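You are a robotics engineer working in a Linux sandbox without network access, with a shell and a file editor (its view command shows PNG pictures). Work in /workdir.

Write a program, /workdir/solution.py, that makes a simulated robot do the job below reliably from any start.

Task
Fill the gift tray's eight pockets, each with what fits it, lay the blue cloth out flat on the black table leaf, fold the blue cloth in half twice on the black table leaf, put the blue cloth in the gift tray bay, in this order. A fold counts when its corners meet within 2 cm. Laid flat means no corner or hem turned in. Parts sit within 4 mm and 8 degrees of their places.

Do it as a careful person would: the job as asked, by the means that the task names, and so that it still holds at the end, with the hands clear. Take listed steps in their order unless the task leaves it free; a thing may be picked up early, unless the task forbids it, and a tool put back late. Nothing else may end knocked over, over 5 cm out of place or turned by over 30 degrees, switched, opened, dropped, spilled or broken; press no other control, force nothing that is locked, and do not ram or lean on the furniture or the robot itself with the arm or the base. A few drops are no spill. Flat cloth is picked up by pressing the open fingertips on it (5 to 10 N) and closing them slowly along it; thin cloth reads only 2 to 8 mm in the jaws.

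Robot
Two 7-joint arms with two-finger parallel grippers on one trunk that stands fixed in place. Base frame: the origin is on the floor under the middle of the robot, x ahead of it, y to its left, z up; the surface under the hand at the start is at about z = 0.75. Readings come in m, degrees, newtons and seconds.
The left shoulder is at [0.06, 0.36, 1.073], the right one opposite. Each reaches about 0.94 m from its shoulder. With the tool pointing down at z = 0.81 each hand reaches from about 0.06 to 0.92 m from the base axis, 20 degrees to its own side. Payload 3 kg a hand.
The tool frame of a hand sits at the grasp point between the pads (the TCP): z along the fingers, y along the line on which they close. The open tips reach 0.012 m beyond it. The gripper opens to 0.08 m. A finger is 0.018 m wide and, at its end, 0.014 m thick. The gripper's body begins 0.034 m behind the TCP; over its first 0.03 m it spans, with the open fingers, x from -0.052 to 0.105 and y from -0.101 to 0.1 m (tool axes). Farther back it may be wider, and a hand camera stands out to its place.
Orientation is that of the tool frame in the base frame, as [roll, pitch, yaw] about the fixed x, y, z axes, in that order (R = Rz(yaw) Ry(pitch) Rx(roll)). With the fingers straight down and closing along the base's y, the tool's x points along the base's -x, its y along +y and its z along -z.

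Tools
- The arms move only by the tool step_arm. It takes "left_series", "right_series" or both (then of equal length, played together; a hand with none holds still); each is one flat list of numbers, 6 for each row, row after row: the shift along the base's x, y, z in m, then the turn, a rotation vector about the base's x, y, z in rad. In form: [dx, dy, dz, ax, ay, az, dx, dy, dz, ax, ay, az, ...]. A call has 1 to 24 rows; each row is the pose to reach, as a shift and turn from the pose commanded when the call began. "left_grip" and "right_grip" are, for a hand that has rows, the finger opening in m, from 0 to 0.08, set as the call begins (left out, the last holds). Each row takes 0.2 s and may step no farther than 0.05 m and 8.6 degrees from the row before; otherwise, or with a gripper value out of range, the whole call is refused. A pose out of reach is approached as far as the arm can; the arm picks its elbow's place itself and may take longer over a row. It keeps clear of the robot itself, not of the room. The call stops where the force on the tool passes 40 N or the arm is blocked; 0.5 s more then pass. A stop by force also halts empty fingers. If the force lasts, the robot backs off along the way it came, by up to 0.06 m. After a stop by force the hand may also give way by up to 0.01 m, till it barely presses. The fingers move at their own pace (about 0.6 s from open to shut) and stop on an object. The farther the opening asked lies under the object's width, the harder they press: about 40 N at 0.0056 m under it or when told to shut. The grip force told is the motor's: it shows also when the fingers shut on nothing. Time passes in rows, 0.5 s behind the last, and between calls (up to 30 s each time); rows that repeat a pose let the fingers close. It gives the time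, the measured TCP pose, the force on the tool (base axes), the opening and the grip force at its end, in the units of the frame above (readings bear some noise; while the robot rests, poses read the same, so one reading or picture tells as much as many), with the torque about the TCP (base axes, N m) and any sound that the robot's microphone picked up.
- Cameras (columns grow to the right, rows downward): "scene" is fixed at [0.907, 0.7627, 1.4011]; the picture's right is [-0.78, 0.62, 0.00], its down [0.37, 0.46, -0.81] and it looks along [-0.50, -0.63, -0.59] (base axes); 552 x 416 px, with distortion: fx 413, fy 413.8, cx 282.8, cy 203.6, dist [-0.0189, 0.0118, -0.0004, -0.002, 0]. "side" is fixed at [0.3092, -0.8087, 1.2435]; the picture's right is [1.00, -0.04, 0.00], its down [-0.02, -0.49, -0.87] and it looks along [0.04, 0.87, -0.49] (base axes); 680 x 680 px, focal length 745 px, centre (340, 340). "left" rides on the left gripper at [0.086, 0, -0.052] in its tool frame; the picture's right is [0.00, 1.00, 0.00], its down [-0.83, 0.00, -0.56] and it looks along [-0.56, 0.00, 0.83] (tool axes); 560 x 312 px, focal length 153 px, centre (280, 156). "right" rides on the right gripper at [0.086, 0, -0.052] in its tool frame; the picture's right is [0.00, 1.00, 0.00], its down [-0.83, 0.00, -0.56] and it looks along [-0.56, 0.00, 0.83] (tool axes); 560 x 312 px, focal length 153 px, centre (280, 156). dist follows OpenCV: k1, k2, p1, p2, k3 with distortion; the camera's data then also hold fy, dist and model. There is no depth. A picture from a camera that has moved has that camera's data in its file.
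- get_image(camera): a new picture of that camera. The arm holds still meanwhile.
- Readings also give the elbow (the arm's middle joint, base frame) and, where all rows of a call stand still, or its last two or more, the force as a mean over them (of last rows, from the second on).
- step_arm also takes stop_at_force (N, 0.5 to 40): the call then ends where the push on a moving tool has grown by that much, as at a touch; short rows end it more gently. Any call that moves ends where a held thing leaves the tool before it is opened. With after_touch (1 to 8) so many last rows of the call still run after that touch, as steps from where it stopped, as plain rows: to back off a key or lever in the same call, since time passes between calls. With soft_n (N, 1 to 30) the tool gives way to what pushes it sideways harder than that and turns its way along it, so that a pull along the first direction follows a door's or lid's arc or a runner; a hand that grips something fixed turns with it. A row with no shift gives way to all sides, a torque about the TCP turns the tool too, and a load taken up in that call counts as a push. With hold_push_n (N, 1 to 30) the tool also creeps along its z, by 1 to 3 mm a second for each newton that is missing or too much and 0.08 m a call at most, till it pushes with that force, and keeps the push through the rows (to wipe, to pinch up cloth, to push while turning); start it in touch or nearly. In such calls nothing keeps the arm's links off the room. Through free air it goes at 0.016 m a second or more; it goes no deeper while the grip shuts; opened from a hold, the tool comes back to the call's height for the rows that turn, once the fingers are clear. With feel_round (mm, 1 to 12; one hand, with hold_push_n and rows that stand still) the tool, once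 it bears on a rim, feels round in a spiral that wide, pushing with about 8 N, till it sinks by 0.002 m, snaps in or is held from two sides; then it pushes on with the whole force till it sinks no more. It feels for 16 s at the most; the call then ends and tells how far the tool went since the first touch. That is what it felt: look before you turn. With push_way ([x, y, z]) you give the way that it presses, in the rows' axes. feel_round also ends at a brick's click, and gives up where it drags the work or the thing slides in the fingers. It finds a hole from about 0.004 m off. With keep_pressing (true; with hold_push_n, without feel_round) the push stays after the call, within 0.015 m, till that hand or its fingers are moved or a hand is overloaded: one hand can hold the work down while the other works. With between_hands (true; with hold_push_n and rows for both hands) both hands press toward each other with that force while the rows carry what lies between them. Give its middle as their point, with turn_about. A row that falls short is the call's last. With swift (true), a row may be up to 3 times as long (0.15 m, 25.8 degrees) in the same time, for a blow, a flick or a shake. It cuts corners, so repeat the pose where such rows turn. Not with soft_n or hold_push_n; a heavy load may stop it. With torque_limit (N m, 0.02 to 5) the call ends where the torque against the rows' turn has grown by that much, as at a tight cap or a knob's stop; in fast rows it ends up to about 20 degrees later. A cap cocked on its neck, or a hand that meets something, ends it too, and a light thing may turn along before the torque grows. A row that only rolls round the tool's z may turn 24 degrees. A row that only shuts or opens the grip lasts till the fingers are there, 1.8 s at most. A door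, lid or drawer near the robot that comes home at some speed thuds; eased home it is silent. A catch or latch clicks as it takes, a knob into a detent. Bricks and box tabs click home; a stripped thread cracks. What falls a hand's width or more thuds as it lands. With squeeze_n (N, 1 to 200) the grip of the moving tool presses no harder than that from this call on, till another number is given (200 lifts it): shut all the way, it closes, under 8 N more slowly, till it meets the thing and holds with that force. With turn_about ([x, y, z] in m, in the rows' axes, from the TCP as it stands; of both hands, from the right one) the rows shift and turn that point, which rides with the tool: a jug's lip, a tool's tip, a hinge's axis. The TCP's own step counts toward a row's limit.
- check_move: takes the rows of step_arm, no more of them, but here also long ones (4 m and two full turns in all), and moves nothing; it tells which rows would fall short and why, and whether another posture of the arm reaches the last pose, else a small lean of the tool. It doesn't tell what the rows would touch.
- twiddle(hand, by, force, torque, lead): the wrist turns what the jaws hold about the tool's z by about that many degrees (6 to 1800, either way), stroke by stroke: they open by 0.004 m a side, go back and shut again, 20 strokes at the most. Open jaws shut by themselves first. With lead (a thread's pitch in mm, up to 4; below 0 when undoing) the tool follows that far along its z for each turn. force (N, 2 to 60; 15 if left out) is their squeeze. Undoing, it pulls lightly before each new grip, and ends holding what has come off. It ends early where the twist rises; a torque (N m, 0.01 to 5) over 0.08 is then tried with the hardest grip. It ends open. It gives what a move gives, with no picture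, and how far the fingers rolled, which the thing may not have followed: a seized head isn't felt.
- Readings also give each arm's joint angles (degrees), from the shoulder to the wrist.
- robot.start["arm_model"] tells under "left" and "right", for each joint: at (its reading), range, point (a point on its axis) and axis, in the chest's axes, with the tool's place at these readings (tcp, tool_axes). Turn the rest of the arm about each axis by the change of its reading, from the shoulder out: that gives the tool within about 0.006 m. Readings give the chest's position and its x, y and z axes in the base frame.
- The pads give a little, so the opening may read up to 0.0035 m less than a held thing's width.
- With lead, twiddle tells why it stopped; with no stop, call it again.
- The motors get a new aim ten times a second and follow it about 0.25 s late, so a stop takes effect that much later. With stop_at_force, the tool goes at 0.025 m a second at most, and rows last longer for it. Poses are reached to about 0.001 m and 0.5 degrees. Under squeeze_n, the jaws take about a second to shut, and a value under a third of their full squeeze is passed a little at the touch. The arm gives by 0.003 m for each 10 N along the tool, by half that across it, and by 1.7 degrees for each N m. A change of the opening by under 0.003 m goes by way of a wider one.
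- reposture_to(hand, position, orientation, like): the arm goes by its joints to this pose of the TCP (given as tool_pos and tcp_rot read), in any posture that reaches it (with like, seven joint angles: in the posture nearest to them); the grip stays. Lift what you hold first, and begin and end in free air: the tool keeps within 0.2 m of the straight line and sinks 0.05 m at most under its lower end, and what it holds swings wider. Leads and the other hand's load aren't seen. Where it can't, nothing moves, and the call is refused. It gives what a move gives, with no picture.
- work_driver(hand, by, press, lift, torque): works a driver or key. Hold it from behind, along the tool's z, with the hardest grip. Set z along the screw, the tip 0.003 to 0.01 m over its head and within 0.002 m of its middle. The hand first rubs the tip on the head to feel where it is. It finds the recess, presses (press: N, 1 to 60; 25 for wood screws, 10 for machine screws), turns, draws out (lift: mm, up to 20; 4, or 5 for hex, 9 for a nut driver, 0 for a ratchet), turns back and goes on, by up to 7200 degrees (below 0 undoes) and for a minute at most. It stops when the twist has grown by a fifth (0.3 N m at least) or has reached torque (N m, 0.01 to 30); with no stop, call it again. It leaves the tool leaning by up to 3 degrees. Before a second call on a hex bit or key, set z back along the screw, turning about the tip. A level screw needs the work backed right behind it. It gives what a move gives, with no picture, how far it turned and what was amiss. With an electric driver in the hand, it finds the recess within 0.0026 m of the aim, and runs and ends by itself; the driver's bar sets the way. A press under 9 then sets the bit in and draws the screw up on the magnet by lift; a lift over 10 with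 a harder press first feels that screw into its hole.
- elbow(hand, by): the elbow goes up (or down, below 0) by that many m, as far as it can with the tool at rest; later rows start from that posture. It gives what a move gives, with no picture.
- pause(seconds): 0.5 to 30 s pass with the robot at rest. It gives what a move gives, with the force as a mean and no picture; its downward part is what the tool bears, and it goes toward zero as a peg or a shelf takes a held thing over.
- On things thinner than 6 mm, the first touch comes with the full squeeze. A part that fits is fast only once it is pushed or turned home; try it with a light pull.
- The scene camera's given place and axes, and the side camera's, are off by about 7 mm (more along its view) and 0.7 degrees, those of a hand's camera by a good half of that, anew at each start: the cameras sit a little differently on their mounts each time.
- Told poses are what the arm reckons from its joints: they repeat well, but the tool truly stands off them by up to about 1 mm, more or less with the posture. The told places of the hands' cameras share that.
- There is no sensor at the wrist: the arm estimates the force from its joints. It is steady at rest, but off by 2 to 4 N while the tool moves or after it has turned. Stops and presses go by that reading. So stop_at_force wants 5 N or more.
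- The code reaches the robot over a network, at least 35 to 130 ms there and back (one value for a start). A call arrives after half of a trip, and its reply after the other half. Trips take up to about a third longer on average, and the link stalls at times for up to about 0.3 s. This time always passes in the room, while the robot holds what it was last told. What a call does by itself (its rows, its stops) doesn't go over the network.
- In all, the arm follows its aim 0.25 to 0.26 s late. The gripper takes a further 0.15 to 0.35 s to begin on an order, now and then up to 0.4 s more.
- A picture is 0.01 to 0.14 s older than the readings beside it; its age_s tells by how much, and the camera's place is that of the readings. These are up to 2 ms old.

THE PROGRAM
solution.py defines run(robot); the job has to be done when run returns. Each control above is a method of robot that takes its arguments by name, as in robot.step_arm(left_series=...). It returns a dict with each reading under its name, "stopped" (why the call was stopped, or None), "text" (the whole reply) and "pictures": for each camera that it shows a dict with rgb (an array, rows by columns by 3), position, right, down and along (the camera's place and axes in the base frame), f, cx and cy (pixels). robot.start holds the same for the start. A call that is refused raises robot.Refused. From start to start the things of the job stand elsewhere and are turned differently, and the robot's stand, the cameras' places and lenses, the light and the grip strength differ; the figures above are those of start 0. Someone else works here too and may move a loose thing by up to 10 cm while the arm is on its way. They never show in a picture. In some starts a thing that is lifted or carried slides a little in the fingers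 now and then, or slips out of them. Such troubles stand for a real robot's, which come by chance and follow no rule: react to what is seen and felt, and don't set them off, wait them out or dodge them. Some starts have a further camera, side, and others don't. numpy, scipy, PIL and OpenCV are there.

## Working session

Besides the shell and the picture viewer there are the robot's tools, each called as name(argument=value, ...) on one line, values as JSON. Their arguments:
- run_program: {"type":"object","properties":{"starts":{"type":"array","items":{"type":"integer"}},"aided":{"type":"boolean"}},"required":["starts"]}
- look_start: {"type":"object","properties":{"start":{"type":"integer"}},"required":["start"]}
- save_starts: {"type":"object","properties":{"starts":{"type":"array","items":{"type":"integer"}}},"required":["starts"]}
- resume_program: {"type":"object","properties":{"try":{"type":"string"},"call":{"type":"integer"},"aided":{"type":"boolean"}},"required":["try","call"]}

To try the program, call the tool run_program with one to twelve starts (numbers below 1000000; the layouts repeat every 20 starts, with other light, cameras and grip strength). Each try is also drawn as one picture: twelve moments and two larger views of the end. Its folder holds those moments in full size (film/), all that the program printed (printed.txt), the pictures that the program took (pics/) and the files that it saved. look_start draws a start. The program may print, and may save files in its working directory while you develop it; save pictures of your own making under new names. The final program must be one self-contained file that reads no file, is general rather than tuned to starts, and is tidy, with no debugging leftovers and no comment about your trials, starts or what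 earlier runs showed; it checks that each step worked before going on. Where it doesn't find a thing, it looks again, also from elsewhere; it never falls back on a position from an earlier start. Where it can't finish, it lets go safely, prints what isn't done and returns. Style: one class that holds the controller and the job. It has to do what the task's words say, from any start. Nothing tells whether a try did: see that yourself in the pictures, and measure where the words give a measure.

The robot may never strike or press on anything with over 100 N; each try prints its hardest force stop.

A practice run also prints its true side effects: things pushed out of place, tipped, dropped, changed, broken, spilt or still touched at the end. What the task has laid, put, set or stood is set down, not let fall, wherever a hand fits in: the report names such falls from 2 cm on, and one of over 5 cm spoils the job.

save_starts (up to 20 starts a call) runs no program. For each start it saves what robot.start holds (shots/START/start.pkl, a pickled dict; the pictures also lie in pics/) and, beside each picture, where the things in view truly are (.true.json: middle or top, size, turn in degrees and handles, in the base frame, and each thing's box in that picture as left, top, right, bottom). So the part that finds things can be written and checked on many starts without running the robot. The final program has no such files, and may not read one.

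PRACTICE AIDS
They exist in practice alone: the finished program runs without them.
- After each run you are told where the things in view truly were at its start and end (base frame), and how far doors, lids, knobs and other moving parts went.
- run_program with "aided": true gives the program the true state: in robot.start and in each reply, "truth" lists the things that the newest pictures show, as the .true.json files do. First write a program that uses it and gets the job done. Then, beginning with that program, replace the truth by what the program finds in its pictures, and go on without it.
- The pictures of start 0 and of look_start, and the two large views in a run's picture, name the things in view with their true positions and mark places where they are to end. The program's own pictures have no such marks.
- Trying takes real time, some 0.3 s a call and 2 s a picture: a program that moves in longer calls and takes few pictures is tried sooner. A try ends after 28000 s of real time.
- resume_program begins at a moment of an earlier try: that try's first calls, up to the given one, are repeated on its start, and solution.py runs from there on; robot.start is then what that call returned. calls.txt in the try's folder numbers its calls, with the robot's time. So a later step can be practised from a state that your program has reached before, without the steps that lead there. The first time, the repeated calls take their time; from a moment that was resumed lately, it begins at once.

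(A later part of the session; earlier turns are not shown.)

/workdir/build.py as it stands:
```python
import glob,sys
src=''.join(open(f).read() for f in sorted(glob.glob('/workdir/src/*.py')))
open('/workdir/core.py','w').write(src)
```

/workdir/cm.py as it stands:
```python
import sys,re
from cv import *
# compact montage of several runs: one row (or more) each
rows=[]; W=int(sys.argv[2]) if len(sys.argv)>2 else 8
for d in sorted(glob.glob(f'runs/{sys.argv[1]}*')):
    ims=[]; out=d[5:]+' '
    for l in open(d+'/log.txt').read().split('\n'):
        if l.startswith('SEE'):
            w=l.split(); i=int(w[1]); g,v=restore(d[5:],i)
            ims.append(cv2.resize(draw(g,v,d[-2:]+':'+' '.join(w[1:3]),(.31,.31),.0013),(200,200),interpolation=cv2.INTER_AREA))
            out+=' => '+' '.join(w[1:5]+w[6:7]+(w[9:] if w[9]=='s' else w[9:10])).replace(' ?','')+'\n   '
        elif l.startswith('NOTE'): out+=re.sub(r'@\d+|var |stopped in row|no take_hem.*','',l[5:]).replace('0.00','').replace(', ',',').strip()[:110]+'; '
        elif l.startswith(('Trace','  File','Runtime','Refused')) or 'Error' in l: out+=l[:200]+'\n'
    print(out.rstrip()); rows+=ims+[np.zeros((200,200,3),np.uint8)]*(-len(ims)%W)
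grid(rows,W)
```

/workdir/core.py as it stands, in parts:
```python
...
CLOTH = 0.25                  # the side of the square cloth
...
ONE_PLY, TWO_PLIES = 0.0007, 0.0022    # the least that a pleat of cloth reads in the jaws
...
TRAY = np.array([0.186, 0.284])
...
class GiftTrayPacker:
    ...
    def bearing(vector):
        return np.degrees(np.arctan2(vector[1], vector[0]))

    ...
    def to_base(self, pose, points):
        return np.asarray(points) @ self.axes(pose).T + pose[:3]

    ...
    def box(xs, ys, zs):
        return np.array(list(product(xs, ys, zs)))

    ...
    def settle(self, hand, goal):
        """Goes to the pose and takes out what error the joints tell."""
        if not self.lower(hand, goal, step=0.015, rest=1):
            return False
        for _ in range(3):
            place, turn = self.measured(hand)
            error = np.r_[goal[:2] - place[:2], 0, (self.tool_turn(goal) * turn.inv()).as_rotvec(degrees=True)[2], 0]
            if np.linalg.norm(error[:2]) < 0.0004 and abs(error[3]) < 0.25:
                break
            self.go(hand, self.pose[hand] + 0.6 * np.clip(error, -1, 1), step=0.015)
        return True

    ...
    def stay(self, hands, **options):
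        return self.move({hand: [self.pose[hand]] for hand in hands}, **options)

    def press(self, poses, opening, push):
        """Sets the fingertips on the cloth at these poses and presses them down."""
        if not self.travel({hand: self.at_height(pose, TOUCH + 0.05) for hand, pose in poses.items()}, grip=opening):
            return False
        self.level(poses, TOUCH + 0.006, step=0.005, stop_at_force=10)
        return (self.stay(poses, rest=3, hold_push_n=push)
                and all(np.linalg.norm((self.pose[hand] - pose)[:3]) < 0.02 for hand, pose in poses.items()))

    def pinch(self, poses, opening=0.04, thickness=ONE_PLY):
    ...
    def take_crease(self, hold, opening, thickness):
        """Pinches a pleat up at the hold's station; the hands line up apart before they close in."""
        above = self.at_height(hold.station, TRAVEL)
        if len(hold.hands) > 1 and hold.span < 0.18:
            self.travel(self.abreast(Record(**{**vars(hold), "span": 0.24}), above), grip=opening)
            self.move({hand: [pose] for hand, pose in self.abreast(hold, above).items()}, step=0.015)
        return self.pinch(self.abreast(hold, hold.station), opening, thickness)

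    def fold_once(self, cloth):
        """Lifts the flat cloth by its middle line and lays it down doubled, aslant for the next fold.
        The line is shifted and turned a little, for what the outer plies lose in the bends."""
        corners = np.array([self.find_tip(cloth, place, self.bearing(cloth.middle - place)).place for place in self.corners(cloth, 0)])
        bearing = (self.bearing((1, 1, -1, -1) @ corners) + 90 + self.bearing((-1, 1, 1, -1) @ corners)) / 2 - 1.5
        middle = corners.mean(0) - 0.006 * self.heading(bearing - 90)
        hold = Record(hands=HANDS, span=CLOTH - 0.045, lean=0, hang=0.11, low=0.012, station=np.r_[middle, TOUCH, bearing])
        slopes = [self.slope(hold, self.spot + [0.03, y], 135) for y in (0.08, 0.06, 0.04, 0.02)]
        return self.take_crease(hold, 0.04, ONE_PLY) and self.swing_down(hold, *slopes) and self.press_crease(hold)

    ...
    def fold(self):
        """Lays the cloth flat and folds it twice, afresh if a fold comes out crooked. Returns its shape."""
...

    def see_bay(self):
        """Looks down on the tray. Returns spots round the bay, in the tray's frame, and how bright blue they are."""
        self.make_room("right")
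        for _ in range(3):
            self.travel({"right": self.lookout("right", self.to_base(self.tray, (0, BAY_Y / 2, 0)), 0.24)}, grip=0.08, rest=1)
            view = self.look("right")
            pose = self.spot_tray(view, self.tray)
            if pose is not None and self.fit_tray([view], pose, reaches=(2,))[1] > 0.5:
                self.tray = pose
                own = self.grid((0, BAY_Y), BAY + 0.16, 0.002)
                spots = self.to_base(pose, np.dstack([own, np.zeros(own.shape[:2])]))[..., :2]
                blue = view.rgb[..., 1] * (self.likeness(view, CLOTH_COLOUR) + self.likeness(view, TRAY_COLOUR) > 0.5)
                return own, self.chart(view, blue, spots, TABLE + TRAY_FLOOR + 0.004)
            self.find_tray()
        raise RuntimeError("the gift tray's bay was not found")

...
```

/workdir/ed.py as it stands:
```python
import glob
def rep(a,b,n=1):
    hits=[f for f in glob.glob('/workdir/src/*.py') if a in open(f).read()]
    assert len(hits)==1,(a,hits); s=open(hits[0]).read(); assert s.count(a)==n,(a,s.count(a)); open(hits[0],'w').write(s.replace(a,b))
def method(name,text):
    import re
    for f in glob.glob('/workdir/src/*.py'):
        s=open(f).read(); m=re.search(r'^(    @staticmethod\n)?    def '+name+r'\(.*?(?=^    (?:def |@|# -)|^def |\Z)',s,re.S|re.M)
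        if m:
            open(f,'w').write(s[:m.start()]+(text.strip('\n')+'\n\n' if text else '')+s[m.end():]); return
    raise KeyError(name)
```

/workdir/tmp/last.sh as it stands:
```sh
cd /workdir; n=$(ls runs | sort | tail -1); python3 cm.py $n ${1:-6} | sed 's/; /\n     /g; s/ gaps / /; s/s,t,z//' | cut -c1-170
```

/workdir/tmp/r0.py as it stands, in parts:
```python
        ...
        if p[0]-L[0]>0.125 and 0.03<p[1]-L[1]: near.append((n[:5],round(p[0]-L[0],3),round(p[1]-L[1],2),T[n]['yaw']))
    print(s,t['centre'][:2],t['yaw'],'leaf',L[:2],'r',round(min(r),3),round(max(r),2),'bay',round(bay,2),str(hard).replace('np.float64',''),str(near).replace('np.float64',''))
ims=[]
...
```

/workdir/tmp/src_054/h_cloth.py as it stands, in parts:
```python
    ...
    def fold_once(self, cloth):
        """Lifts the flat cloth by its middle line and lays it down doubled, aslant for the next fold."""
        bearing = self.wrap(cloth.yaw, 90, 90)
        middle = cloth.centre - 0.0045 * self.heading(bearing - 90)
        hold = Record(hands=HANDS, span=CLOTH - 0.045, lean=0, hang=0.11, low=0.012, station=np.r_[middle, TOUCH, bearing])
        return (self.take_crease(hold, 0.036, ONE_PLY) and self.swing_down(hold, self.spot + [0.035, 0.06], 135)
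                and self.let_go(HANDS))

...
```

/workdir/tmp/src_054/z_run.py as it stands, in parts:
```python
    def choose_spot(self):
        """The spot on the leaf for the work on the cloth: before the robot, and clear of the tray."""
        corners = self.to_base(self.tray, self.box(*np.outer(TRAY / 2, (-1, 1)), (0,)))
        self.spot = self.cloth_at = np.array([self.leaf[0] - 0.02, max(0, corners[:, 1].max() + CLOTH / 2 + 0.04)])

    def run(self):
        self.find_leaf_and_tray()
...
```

```bash
cd /workdir; python3 - <<'E'
from ed import *
rep('''    def see_bay(self):''','''    def choose_spot(self):
        """The spot on the leaf for the work on the cloth: before the robot, and clear of the tray."""
        corners = self.to_base(self.tray, self.box(*np.outer(TRAY / 2, (-1, 1)), (0,)))
        self.spot = self.cloth_at = np.array([self.leaf[0] - 0.02, max(0, corners[:, 1].max() + CLOTH / 2 + 0.04)])

    def see_bay(self):''')
E
cat > lint.py <<'E'
import re,ast,builtins,symtable
s=open('/workdir/core.py').read()
used=set(re.findall(r'self\.(\w+)',s)); defs=set(re.findall(r'^    def (\w+)',s,re.M)); attrs=set(re.findall(r'self\.(\w+) =',s))
print('missing',used-defs-attrs,'unused',defs-used-{'__init__','run'})
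top=symtable.symtable(s,'c','exec'); G={x.get_name() for x in top.get_symbols() if x.is_assigned() or x.is_imported() or x.is_namespace()}; ref=set()
def walk(t):
    for x in t.get_symbols():
        if x.is_global() and x.is_referenced(): ref.add(x.get_name())
        if t.get_type().name=='FUNCTION' and x.is_local() and not x.is_referenced() and x.get_name() not in('_','self','.0') and not any(x.get_name() in c.get_identifiers() for c in t.get_children()): print('unused local',t.get_name(),x.get_name())
    for c in t.get_children(): walk(c)
walk(top); print('undefined',ref-G-set(dir(builtins)),'unused globals',G-ref-{'run'},'lines',s.count('\n'),'widest',max(map(len,s.split('\n'))))
E
python3 build.py; python3 lint.py
```

```text
missing set() unused set()
unused local move rest
unused local shade place
unused local shade turn
unused local shade finger
unused local body corner
unused local solids pose
unused local fit outline
unused local fit bright
unused local misses at
unused local point_nose xs
unused local point_nose z
unused local find_leaf_and_tray x
unused local find_leaf_and_tray height
unused local survey x
unused local survey height
unused local level z
unused local abreast bearing
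unused local carry way
unused local slope end
unused local slope bearing
unused local slope floor
unused local put_back back
unused local arrange before
undefined set() unused globals set() lines 1381 widest 141
```

resume_program(try="047_start79", call=322, aided=true)

```text
start 79: the program ran to its end; ended at 713 s after 84 calls; force stops 0; side effects: none; picture: runs/058_start79/film.png
truly, at the start (base frame, m): gift tray middle [0.58, -0.331, 0.758], turned 87.0 degrees; cleaner bottle middle [0.672, 0.016, 0.763], turned -86.0 degrees; mini driver middle [0.463, 0.165, 0.758], turned -165.0 degrees; lens brush middle [0.599, 0.19, 0.759], turned 42.0 degrees; gel pot middle [0.464, 0.07, 0.761], turned -25.0 degrees; pad pot middle [0.678, 0.185, 0.76], turned 44.0 degrees; screw vial middle [0.734, 0.078, 0.763], turned 171.0 degrees; hook box middle [0.607, 0.063, 0.759], turned -133.0 degrees; wax cube middle [0.573, 0.333, 0.761], turned 33.0 degrees; blue cloth middle [0.56, -0.078, 0.764], its own corners [[0.536, 0.016, 0.751], [0.543, -0.088, 0.75], [0.607, -0.204, 0.751], [0.629, 0.003, 0.751]], 39% lying open; black table leaf top [0.568, -0.05, 0.75], turned -90.0 degrees; gift tray bay top [0.521, -0.328, 0.753], turned 87.0 degrees; left temple arm middle [0.8, -0.209, 0.779], turned to -0.0 degrees (shut 85.0, open 0.0); corner tab middle [0.804, 0.162, 0.805], turned to 0.0 degrees (shut 0.0, open 90.0); corner tab middle [0.803, 0.16, 0.803], turned to 0.0 degrees (shut 0.0, open 90.0); box near end wall middle [0.796, 0.116, 0.806], turned to 3.0 degrees (shut 0.0, open 90.0)
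truly, at the end (base frame, m): gift tray middle [0.578, -0.333, 0.758], turned 87.0 degrees; cleaner bottle middle [0.65, -0.373, 0.767], turned 87.0 degrees; mini driver middle [0.612, -0.377, 0.762], turned 87.0 degrees; lens brush middle [0.617, -0.283, 0.763], turned 87.0 degrees; gel pot middle [0.658, -0.275, 0.765], turned 137.0 degrees; pad pot middle [0.693, -0.313, 0.764], turned 23.0 degrees; screw vial middle [0.701, -0.27, 0.767], turned 150.0 degrees; hook box middle [0.69, -0.402, 0.763], turned -93.0 degrees; wax cube middle [0.692, -0.357, 0.765], turned -3.0 degrees; blue cloth middle [0.605, 0.003, 0.754], its own corners [[0.663, 0.122, 0.751], [0.591, -0.096, 0.751], [0.666, -0.108, 0.751], [0.646, 0.128, 0.763]], 44% lying open; black table leaf top [0.568, -0.05, 0.75], turned -90.0 degrees; gift tray bay top [0.519, -0.33, 0.753], turned 87.0 degrees; corner tab middle [0.791, 0.069, 0.807], turned to 5.0 degrees (shut 0.0, open 90.0); corner tab middle [0.791, 0.067, 0.804], turned to 0.0 degrees (shut 0.0, open 90.0); box near end wall middle [0.796, 0.116, 0.806], turned to 3.0 degrees (shut 0.0, open 90.0); box near end wall middle [0.795, 0.114, 0.803], turned to 0.0 degrees (shut 0.0, open 90.0)
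truly, parts that move: left temple arm turns from 85 (shut) to 0 (open) degrees: -0 at the start, -0 to -0 on the way, -0 at the end; corner tab turns from 0 (shut) to 90 (open) degrees: 0 at the start, 0 to 5 on the way, 5 at the end; corner tab turns from 0 (shut) to 90 (open) degrees: 0 at the start, 0 to 0 on the way, 0 at the end; box near end wall turns from 0 (shut) to 90 (open) degrees: 3 at the start, 0 to 3 on the way, 0 at the end; box near end wall turns from 0 (shut) to 90 (open) degrees: 3 at the start, 3 to 3 on the way, 3 at the end; box near end wall turns from 0 (shut) to 90 (open) degrees: 0 at the start, 0 to 0 on the way, 0 at the end; right temple arm turns from 88 (shut) to 0 (open) degrees: 0 at the start, 0 to 0 on the way, 0 at the end
EXC
```

```bash
cd /workdir; sh tmp/last.sh 7
```

```text
058_start79 bay 0  [338. -16.   1.] MAX 345 top 8 1.33
      => 1 FLAT @6 0.97 [247,248] [241,239,239,244]
   fold_once
     pinched 3  [20,20] [119,105,-103,-91] [-120,125,121,-123] [1,2,1,1] -1
     landed 4  [20,20] [-116,-96,-101,-88] [-117,127,119,-123] [1,1,1,1] 11
      => 5 @24 0.52 [138,255] s [-66,-48,-52,-39] t [-117,126,118,-124] z [1,1,1,1]
    => 6 @26 0.52 [137,255] s [-66,-49,-53,-39] t [-117,127,119,-124] z [1,1,1,1]
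   hem - -
     held 0.196 [24,32]
      => 9 STRIP @55 0.5 [134,256] s [-64,-53,-54,-36] t [-117,128,117,-123] z [1,1,1,1]
   hem 0 1
     held 0.192 [24,24]
      => 11 @84 0.44 [123,255] [230,76,237,22]
   Traceback (most recent call last):
  File "solution.py", line 6, in run
  File "/workdir/devlog.py", line 40, in w
  File "/workdir/core.py", line 1332, in pack_cloth
  File "/workdir/devlog.py", line 40, in w
  File "/workdir/core.py", line 1274, in fold
  File "/workdir/devlog.py", line 40, in w
  File "/workdir/core.py", line 1236, in lay_flat
    raise RuntimeError("the cloth does not lie flat")
RuntimeError: the cloth does not lie flat
```

```bash
cd /workdir; cat > tmp/o9.py <<'E'
import glob,re,numpy as np,sys
rows=[]
for d in sorted(glob.glob('runs/'+sys.argv[1])):
    L=[l for l in open(d+'/log.txt') if l.startswith('      .')]
    for i,l in enumerate(L[:-1]):
        if "'squeeze_n': 7.5" in l:
            P=lambda s:[(h,eval(p),eval(f),float(g)) for h,p,f,g in re.findall(r'([lr]) (\[.*?\]) F(\[.*?\]) g([-\d.]+)',s)]
            for a,b,c in zip(P(L[i-1]),P(l),P(L[i+1])): rows.append((a[2][2],(a[1][2]-b[1][2])*1e3,b[1][2],c[3]))
R=np.array(rows); ok=R[:,3]>.0007
for lo,hi in ((-5,2),(2,4),(4,6),(6,8),(8,50)):
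    m=(R[:,0]>=lo)&(R[:,0]<hi); print(lo,hi,m.sum(),ok[m].mean().round(2))
print(R[~ok][:,:2].round(1).tolist())
E
python3 tmp/o9.py '0[45][3-8]*' | cut -c1-900
```

```text
-5 2 37 0.95
2 4 58 0.95
4 6 51 0.96
6 8 89 0.96
8 50 59 1.0
[[5.0, -0.1], [1.6, 0.8], [3.1, 1.3], [3.3, 1.4], [0.4, 1.7], [6.5, -0.5], [6.6, -0.2], [6.6, -0.3], [6.8, 13.5], [5.7, -0.1], [2.3, 1.1]]
```

```bash
cd /workdir; grep -h -B2 'press .*-> False' runs/047*/log.txt | sed 's/np.float64//g; s/, /,/g; s/0\.\([0-9]\)/.\1/g; s/  */ /g' | grep -v '^--' | grep -v 'stop_at_force.*} *$' | grep -v 'see_cl\|find_tip\|arrange' | cut -c1-215 | head -40
```

```text
 . 607 1081.5 l [.559,.083,.8474] F[-3.1,-1.0,-.6] g.0399 r [.5817,-.0927,.8485] F[-1.2,-.2,.0] g.0401 
 . 608 1083.4 l [.5583,.0819,.8394] F[-2.6,.0,-1.4] g.0399 r [.5816,-.0925,.8127] F[-1.0,-1.3,.4] g.0401 {'left_grip': .04,'right_grip': .04} 
 press ({left:[.559,.081,.764,-82.4979,.0],right:[.5817,-.092,.764,97.5021,.0]},.04,7) -> False @608
 . 614 110.1 l [.5561,.0788,.8494] F[-3.8,.9,-1.9] g.0399 r [.5781,-.0905,.8481] F[.2,-.2,-.3] g.0399 
 . 615 1101.5 l [.5565,.0785,.8275] F[-1.7,.6,-.3] g.0399 r [.5783,-.0908,.8121] F[.0,.5,-.7] g.0399 {'left_grip': .04,'right_grip': .04} 
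 press ({left:[.5562,.0784,.764,-82.616,.0],right:[.578,-.0901,.764,97.384,.0]},.04,7) -> False @615
 . 621 1118.0 l [.5509,.0736,.85] F[-2.4,1.4,-.8] g.0399 r [.5754,-.0838,.8486] F[-1.8,.3,1.6] g.0399 
 . 622 1119.4 l [.5506,.0738,.8399] F[-2.0,-1.4,-.7] g.0399 r [.5753,-.083,.8128] F[-.5,-.4,1.3] g.0399 {'left_grip': .04,'right_grip': .04} 
 press ({left:[.5509,.0731,.764,-81.0865,.0],right:[.5753,-.0828,.764,98.9135,.0]},.04,7) -> False @622
 . 791 1538.0 l [.5434,.1145,.8477] F[-1.7,-1.7,-.3] g.0398 r [.5983,-.0721,.8499] F[1.7,.4,-2.3] g.0398 
 . 792 1539.3 l [.5522,.0861,.8394] F[-.7,-1.7,.7] g.0398 r [.5927,-.0493,.8147] F[.0,1.1,-.6] g.0398 {'left_grip': .04,'right_grip': .04} 
 press ({left:[.5522,.0858,.764,-73.7223,.0],right:[.5916,-.049,.764,106.2777,.0]},.04,7) -> False @792
 . 798 1556.2 l [.5478,.0869,.8503] F[-1.7,-.3,.5] g.0398 r [.5873,-.0503,.8497] F[3.0,2.4,-.3] g.0398 
 . 799 1557.4 l [.5481,.0871,.8503] F[-1.4,-.7,1.9] g.0398 r [.5873,-.0501,.8498] F[2.8,2.3,-.1] g.0398 {'left_grip': .04,'right_grip': .04} 
 press ({left:[.5497,.082,.764,-74.5266,.0],right:[.5861,-.0496,.764,105.4734,.0]},.04,7) -> False @799
 . 805 1574.2 l [.544,.083,.8495] F[-2.4,-1.0,-.6] g.0398 r [.5788,-.0527,.85] F[-.4,-.3,.5] g.0398 
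 . 806 1575.3 l [.5437,.0832,.8499] F[-1.7,-.8,-.6] g.0398 r [.5789,-.0526,.8502] F[.1,.3,.8] g.0398 {'left_grip': .04,'right_grip': .04} 
 press ({left:[.5446,.0783,.764,-75.1326,.0],right:[.5793,-.0522,.764,104.8674,.0]},.04,7) -> False @806
 . 938 1872.6 l [.5342,.098,.8476] F[-.4,.9,-.2] g.0401 r [.5834,-.0667,.85] F[-.4,-.7,-.3] g.0398 
 . 939 1873.9 l [.534,.0976,.838] F[1.1,-1.1,-.8] g.0401 r [.5837,-.0658,.813] F[-1.0,.9,2.2] g.0398 {'left_grip': .04,'right_grip': .04} 
 press ({left:[.5345,.0981,.764,-73.5823,.0],right:[.5831,-.0669,.764,106.4177,.0]},.04,7) -> False @939
 . 654 1216.2 l [.4593,.0996,.849] F[-1.8,-.9,.0] g.0398 r [.4882,-.0719,.8501] F[-.5,-2.0,-.3] g.0394 
 . 655 1217.8 l [.4626,.0771,.85] F[-1.1,.6,.3] g.0398 r [.4852,-.0592,.8501] F[.8,-1.6,-1.2] g.0394 {'left_grip': .04,'right_grip': .04} 
 press ({left:[.4635,.0739,.764,-8.5507,.0],right:[.4857,-.0592,.764,99.4493,.0]},.04,7) -> False @655
 . 693 1261.0 l [.5076,.1041,.8479] F[-1.6,1.4,.9] g.04 r [.5244,-.0552,.849] F[-.2,.5,1.6] g.04 {'stops so far': '2,the hardest at 40 N'}
 . 694 1262.2 l [.5078,.1014,.8501] F[-1.5,.2,.9] g.04 r [.5245,-.0553,.8491] F[.3,.9,1.0] g.04 {'left_grip': .04,'right_grip': .04} {'stops so far': '2,the hardest at 40 N'}
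 press ({left:[.5081,.0947,.764,-83.6176,.0],right:[.525,-.0558,.764,96.3824,.0]},.04,7) -> False @694
 . 701 1278.9 l [.5027,.1024,.8498] F[-1.4,.4,.0] g.04 r [.5206,-.0549,.8499] F[-.6,.1,2.8] g.04 {'stops so far': '2,the hardest at 40 N'}
 . 702 1279.8 l [.5032,.1014,.8498] F[-1.3,.7,.0] g.04 r [.5206,-.055,.8498] F[-.9,.3,2.2] g.04 {'left_grip': .04,'right_grip': .04} {'stops so far': '2,the hardest at 40 N'}
 press ({left:[.5046,.0905,.764,-83.6259,.0],right:[.5208,-.0548,.764,96.3741,.0]},.04,7) -> False @702
 . 709 1296.5 l [.4979,.0966,.8503] F[-2.6,.2,1.6] g.04 r [.5142,-.0521,.8496] F[-1.3,2.5,.5] g.04 {'stops so far': '2,the hardest at 40 N'}
 . 710 1297.6 l [.4985,.094,.8501] F[-2.1,.0,1.9] g.04 r [.5142,-.0521,.8496] F[-.9,2.1,.8] g.04 {'left_grip': .04,'right_grip': .04} {'stops so far': '2,the hardest at 40 N'}
 press ({left:[.4994,.0854,.764,-83.9657,.0],right:[.514,-.0522,.764,96.0343,.0]},.04,7) -> False @710
 . 750 142.2 l [.4372,.085,.8476] F[-.6,1.3,-.8] g.0399 r [.4484,-.0867,.8486] F[-.4,-1.2,.3] g.0397 {'stops so far': '3,the hardest at 40 N'}
 . 751 1421.9 l [.4377,.084,.8372] F[-1.0,-.8,1.2] g.0399 r [.4481,-.0871,.8118] F[-1.5,-.9,.5] g.0397 {'left_grip': .04,'right_grip': .04} {'stops so far': '3,the hardest at 40 N'}
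 press ({left:[.4371,.084,.764,-86.2099,.0],right:[.4484,-.0867,.764,93.7901,.0]},.04,7) -> False @751
 . 757 1438.1 l [.4332,.0828,.8501] F[-1.5,1.4,.0] g.0399 r [.4453,-.0832,.8481] F[-1.4,-3.4,.3] g.0397 {'stops so far': '3,the hardest at 40 N'}
 . 758 1439.9 l [.4331,.0823,.8282] F[1.3,.6,-.9] g.0399 r [.4453,-.0838,.8122] F[-2.2,-1.6,.1] g.0397 {'left_grip': .04,'right_grip': .04} {'stops so far': '3,the hardest at 40 N'}
 press ({left:[.4326,.0813,.764,-85.7891,.0],right:[.4447,-.0833,.764,94.2109,.0]},.04,7) -> False @758
 . 764 1455.8 l [.4259,.077,.8496] F[-.6,.9,-1.1] g.0399 r [.4408,-.0767,.8482] F[-.3,-2.2,1.8] g.0397 {'stops so far': '3,the hardest at 40 N'}
```

```bash
cd /workdir; sed -i "/unused local/d" lint.py; python3 - <<'E'
from ed import *
rep('''aslant for the next fold.
        The line is shifted and turned a little, for what the outer plies lose in the bends."""''','aslant for the next fold."""')
rep('bearing = (self.bearing((1, 1, -1, -1) @ corners) + 90 + self.bearing((-1, 1, 1, -1) @ corners)) / 2 - 1.5','bearing = self.bearing((-1, 1, 1, -1) @ corners)')
rep('corners.mean(0) - 0.006 *','corners.mean(0) - 0.002 *')
rep('self.take_crease(hold, 0.04, ONE_PLY) and self.swing_down','self.take_crease(hold, 0.038, ONE_PLY) and self.swing_down')
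rep('''        return (self.stay(poses, rest=3, hold_push_n=push)
                and all(np.linalg.norm((self.pose[hand] - pose)[:3]) < 0.02 for hand, pose in poses.items()))
''','''        for _ in range(3):
            self.stay(poses, rest=3, hold_push_n=push)
            if all(abs(self.reading[hand + "_force"][2] - push) < 3 for hand in poses):
                break
        return all(np.linalg.norm((self.pose[hand] - pose)[:3]) < 0.02 for hand, pose in poses.items())
''')
E
python3 build.py; python3 lint.py
```

```text
missing set() unused set()
undefined set() unused globals set() lines 1383 widest 141
```

resume_program(try="047_start79", call=322, aided=true)

```text
start 79: the program ran to its end; ended at 715 s after 96 calls; force stops 0; side effects: none; picture: runs/059_start79/film.png
truly, at the start (base frame, m): gift tray middle [0.58, -0.331, 0.758], turned 87.0 degrees; cleaner bottle middle [0.672, 0.016, 0.763], turned -86.0 degrees; mini driver middle [0.463, 0.165, 0.758], turned -165.0 degrees; lens brush middle [0.599, 0.19, 0.759], turned 42.0 degrees; gel pot middle [0.464, 0.07, 0.761], turned -25.0 degrees; pad pot middle [0.678, 0.185, 0.76], turned 44.0 degrees; screw vial middle [0.734, 0.078, 0.763], turned 171.0 degrees; hook box middle [0.607, 0.063, 0.759], turned -133.0 degrees; wax cube middle [0.573, 0.333, 0.761], turned 33.0 degrees; blue cloth middle [0.56, -0.078, 0.764], its own corners [[0.536, 0.016, 0.751], [0.543, -0.088, 0.75], [0.607, -0.204, 0.751], [0.629, 0.003, 0.751]], 39% lying open; black table leaf top [0.568, -0.05, 0.75], turned -90.0 degrees; gift tray bay top [0.521, -0.328, 0.753], turned 87.0 degrees; left temple arm middle [0.8, -0.209, 0.779], turned to -0.0 degrees (shut 85.0, open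 0.0); corner tab middle [0.804, 0.162, 0.805], turned to 0.0 degrees (shut 0.0, open 90.0); corner tab middle [0.803, 0.16, 0.803], turned to 0.0 degrees (shut 0.0, open 90.0); box near end wall middle [0.796, 0.116, 0.806], turned to 3.0 degrees (shut 0.0, open 90.0)
truly, at the end (base frame, m): gift tray middle [0.578, -0.333, 0.758], turned 87.0 degrees; cleaner bottle middle [0.65, -0.373, 0.767], turned 87.0 degrees; mini driver middle [0.612, -0.377, 0.762], turned 87.0 degrees; lens brush middle [0.617, -0.283, 0.763], turned 87.0 degrees; gel pot middle [0.658, -0.275, 0.765], turned 137.0 degrees; pad pot middle [0.693, -0.313, 0.764], turned 23.0 degrees; screw vial middle [0.701, -0.27, 0.767], turned 150.0 degrees; hook box middle [0.69, -0.402, 0.763], turned -93.0 degrees; wax cube middle [0.692, -0.357, 0.765], turned -3.0 degrees; blue cloth middle [0.518, -0.331, 0.762], its own corners [[0.536, -0.4, 0.755], [0.469, -0.429, 0.769], [0.586, -0.348, 0.755], [0.572, -0.359, 0.755]], 35% lying open; black table leaf top [0.568, -0.05, 0.75], turned -90.0 degrees; gift tray bay top [0.519, -0.33, 0.753], turned 87.0 degrees; left temple arm middle [0.8, -0.209, 0.779], turned to -0.0 degrees (shut 85.0, open 0.0); right temple arm middle [0.898, -0.298, 0.78], turned to 0.0 degrees (shut 88.0, open 0.0); clear plastic bag middle [0.861, -0.437, 0.753], its own corners [[0.755, -0.402, 0.755], [0.764, -0.493, 0.751], [0.973, -0.472, 0.751], [0.964, -0.38, 0.755]], 100% lying open; clear plastic bag middle [0.863, -0.465, 0.758], its own corners [[0.753, -0.441, 0.759], [0.773, -0.53, 0.762], [0.977, -0.488, 0.753], [0.959, -0.398, 0.759]], 100% lying open
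truly, parts that move: left temple arm turns from 85 (shut) to 0 (open) degrees: -0 at the start, -0 to -0 on the way, -0 at the end; corner tab turns from 0 (shut) to 90 (open) degrees: 0 at the start, 0 to 5 on the way, 0 at the end; corner tab turns from 0 (shut) to 90 (open) degrees: 0 at the start, 0 to 0 on the way, 0 at the end; box near end wall turns from 0 (shut) to 90 (open) degrees: 3 at the start, 0 to 3 on the way, 0 at the end; box near end wall turns from 0 (shut) to 90 (open) degrees: 3 at the start, 3 to 3 on the way, 3 at the end; box near end wall turns from 0 (shut) to 90 (open) degrees: 0 at the start, 0 to 0 on the way, 0 at the end; right temple arm turns from 88 (shut) to 0 (open) degrees: 0 at the start, 0 to 0 on the way, 0 at the end
EXC
```

```bash
cd /workdir; sh tmp/last.sh 7
```

```text
059_start79 bay 0  [338. -16.   1.] MAX 345 top 8 1.34
      => 1 FLAT @6 0.97 [247,247] [241,239,239,244]
   fold_once
     pinched 3  [24,20] [110,106,-103,-102] [-124,120,126,-119] [1,2,1,1] -1
     landed 4  [24,20] [-99,-101,-103,-105] [-127,119,125,-118] [1,1,1,1] 11
      => 5 STRIP @25 0.51 [127,255] s [-57,-57,-56,-59] t [-127,118,123,-120] z [1,1,1,1]
   fold_again
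     pinched 7  [28,28] [104,-92,-94,92] [-53,-53,-54,-55] [1,1,1,1] 1
     landed 8  [28,32] [-108,-96,-98,-90] [-45,-54,-55,-55] [1,2,2,1] 7
      => 10 SQUARE @47 0.26 [128,134] s [-11,1,0,8] t [7,-1,-2,-3] z [1,1,2,1] MAX 21
   take_folded
     regrip 11  [96] [-104,-91,-92,-85] [-50,-58,-58,-59] [1,1,2,1] 1
     landed 12  [96] [-115,-176,-98,-109] [-19,43,-50,-41] [6,17,5,6] 16
     bay 13  [-34.   9.  17.] MAX 121 top 45 2.32
     bay 14  [-5. -0. 12.] MAX 140 top 34 2.36
     bay 15  [-3. -2. 12.] MAX 143 top 33 2.38
     Traceback (most recent call last):
  File "solution.py", line 6, in run
  File "/workdir/devlog.py", line 40, in w
  File "/workdir/core.py", line 1353, in pack_cloth
  File "/workdir/devlog.py", line 60, in sc
  File "/workdir/devlog.py", line 40, in w
  File "/workdir/core.py", line 1007, in see_cloth
    raise RuntimeError("the blue cloth was not found")
RuntimeError: the blue cloth was not found
```

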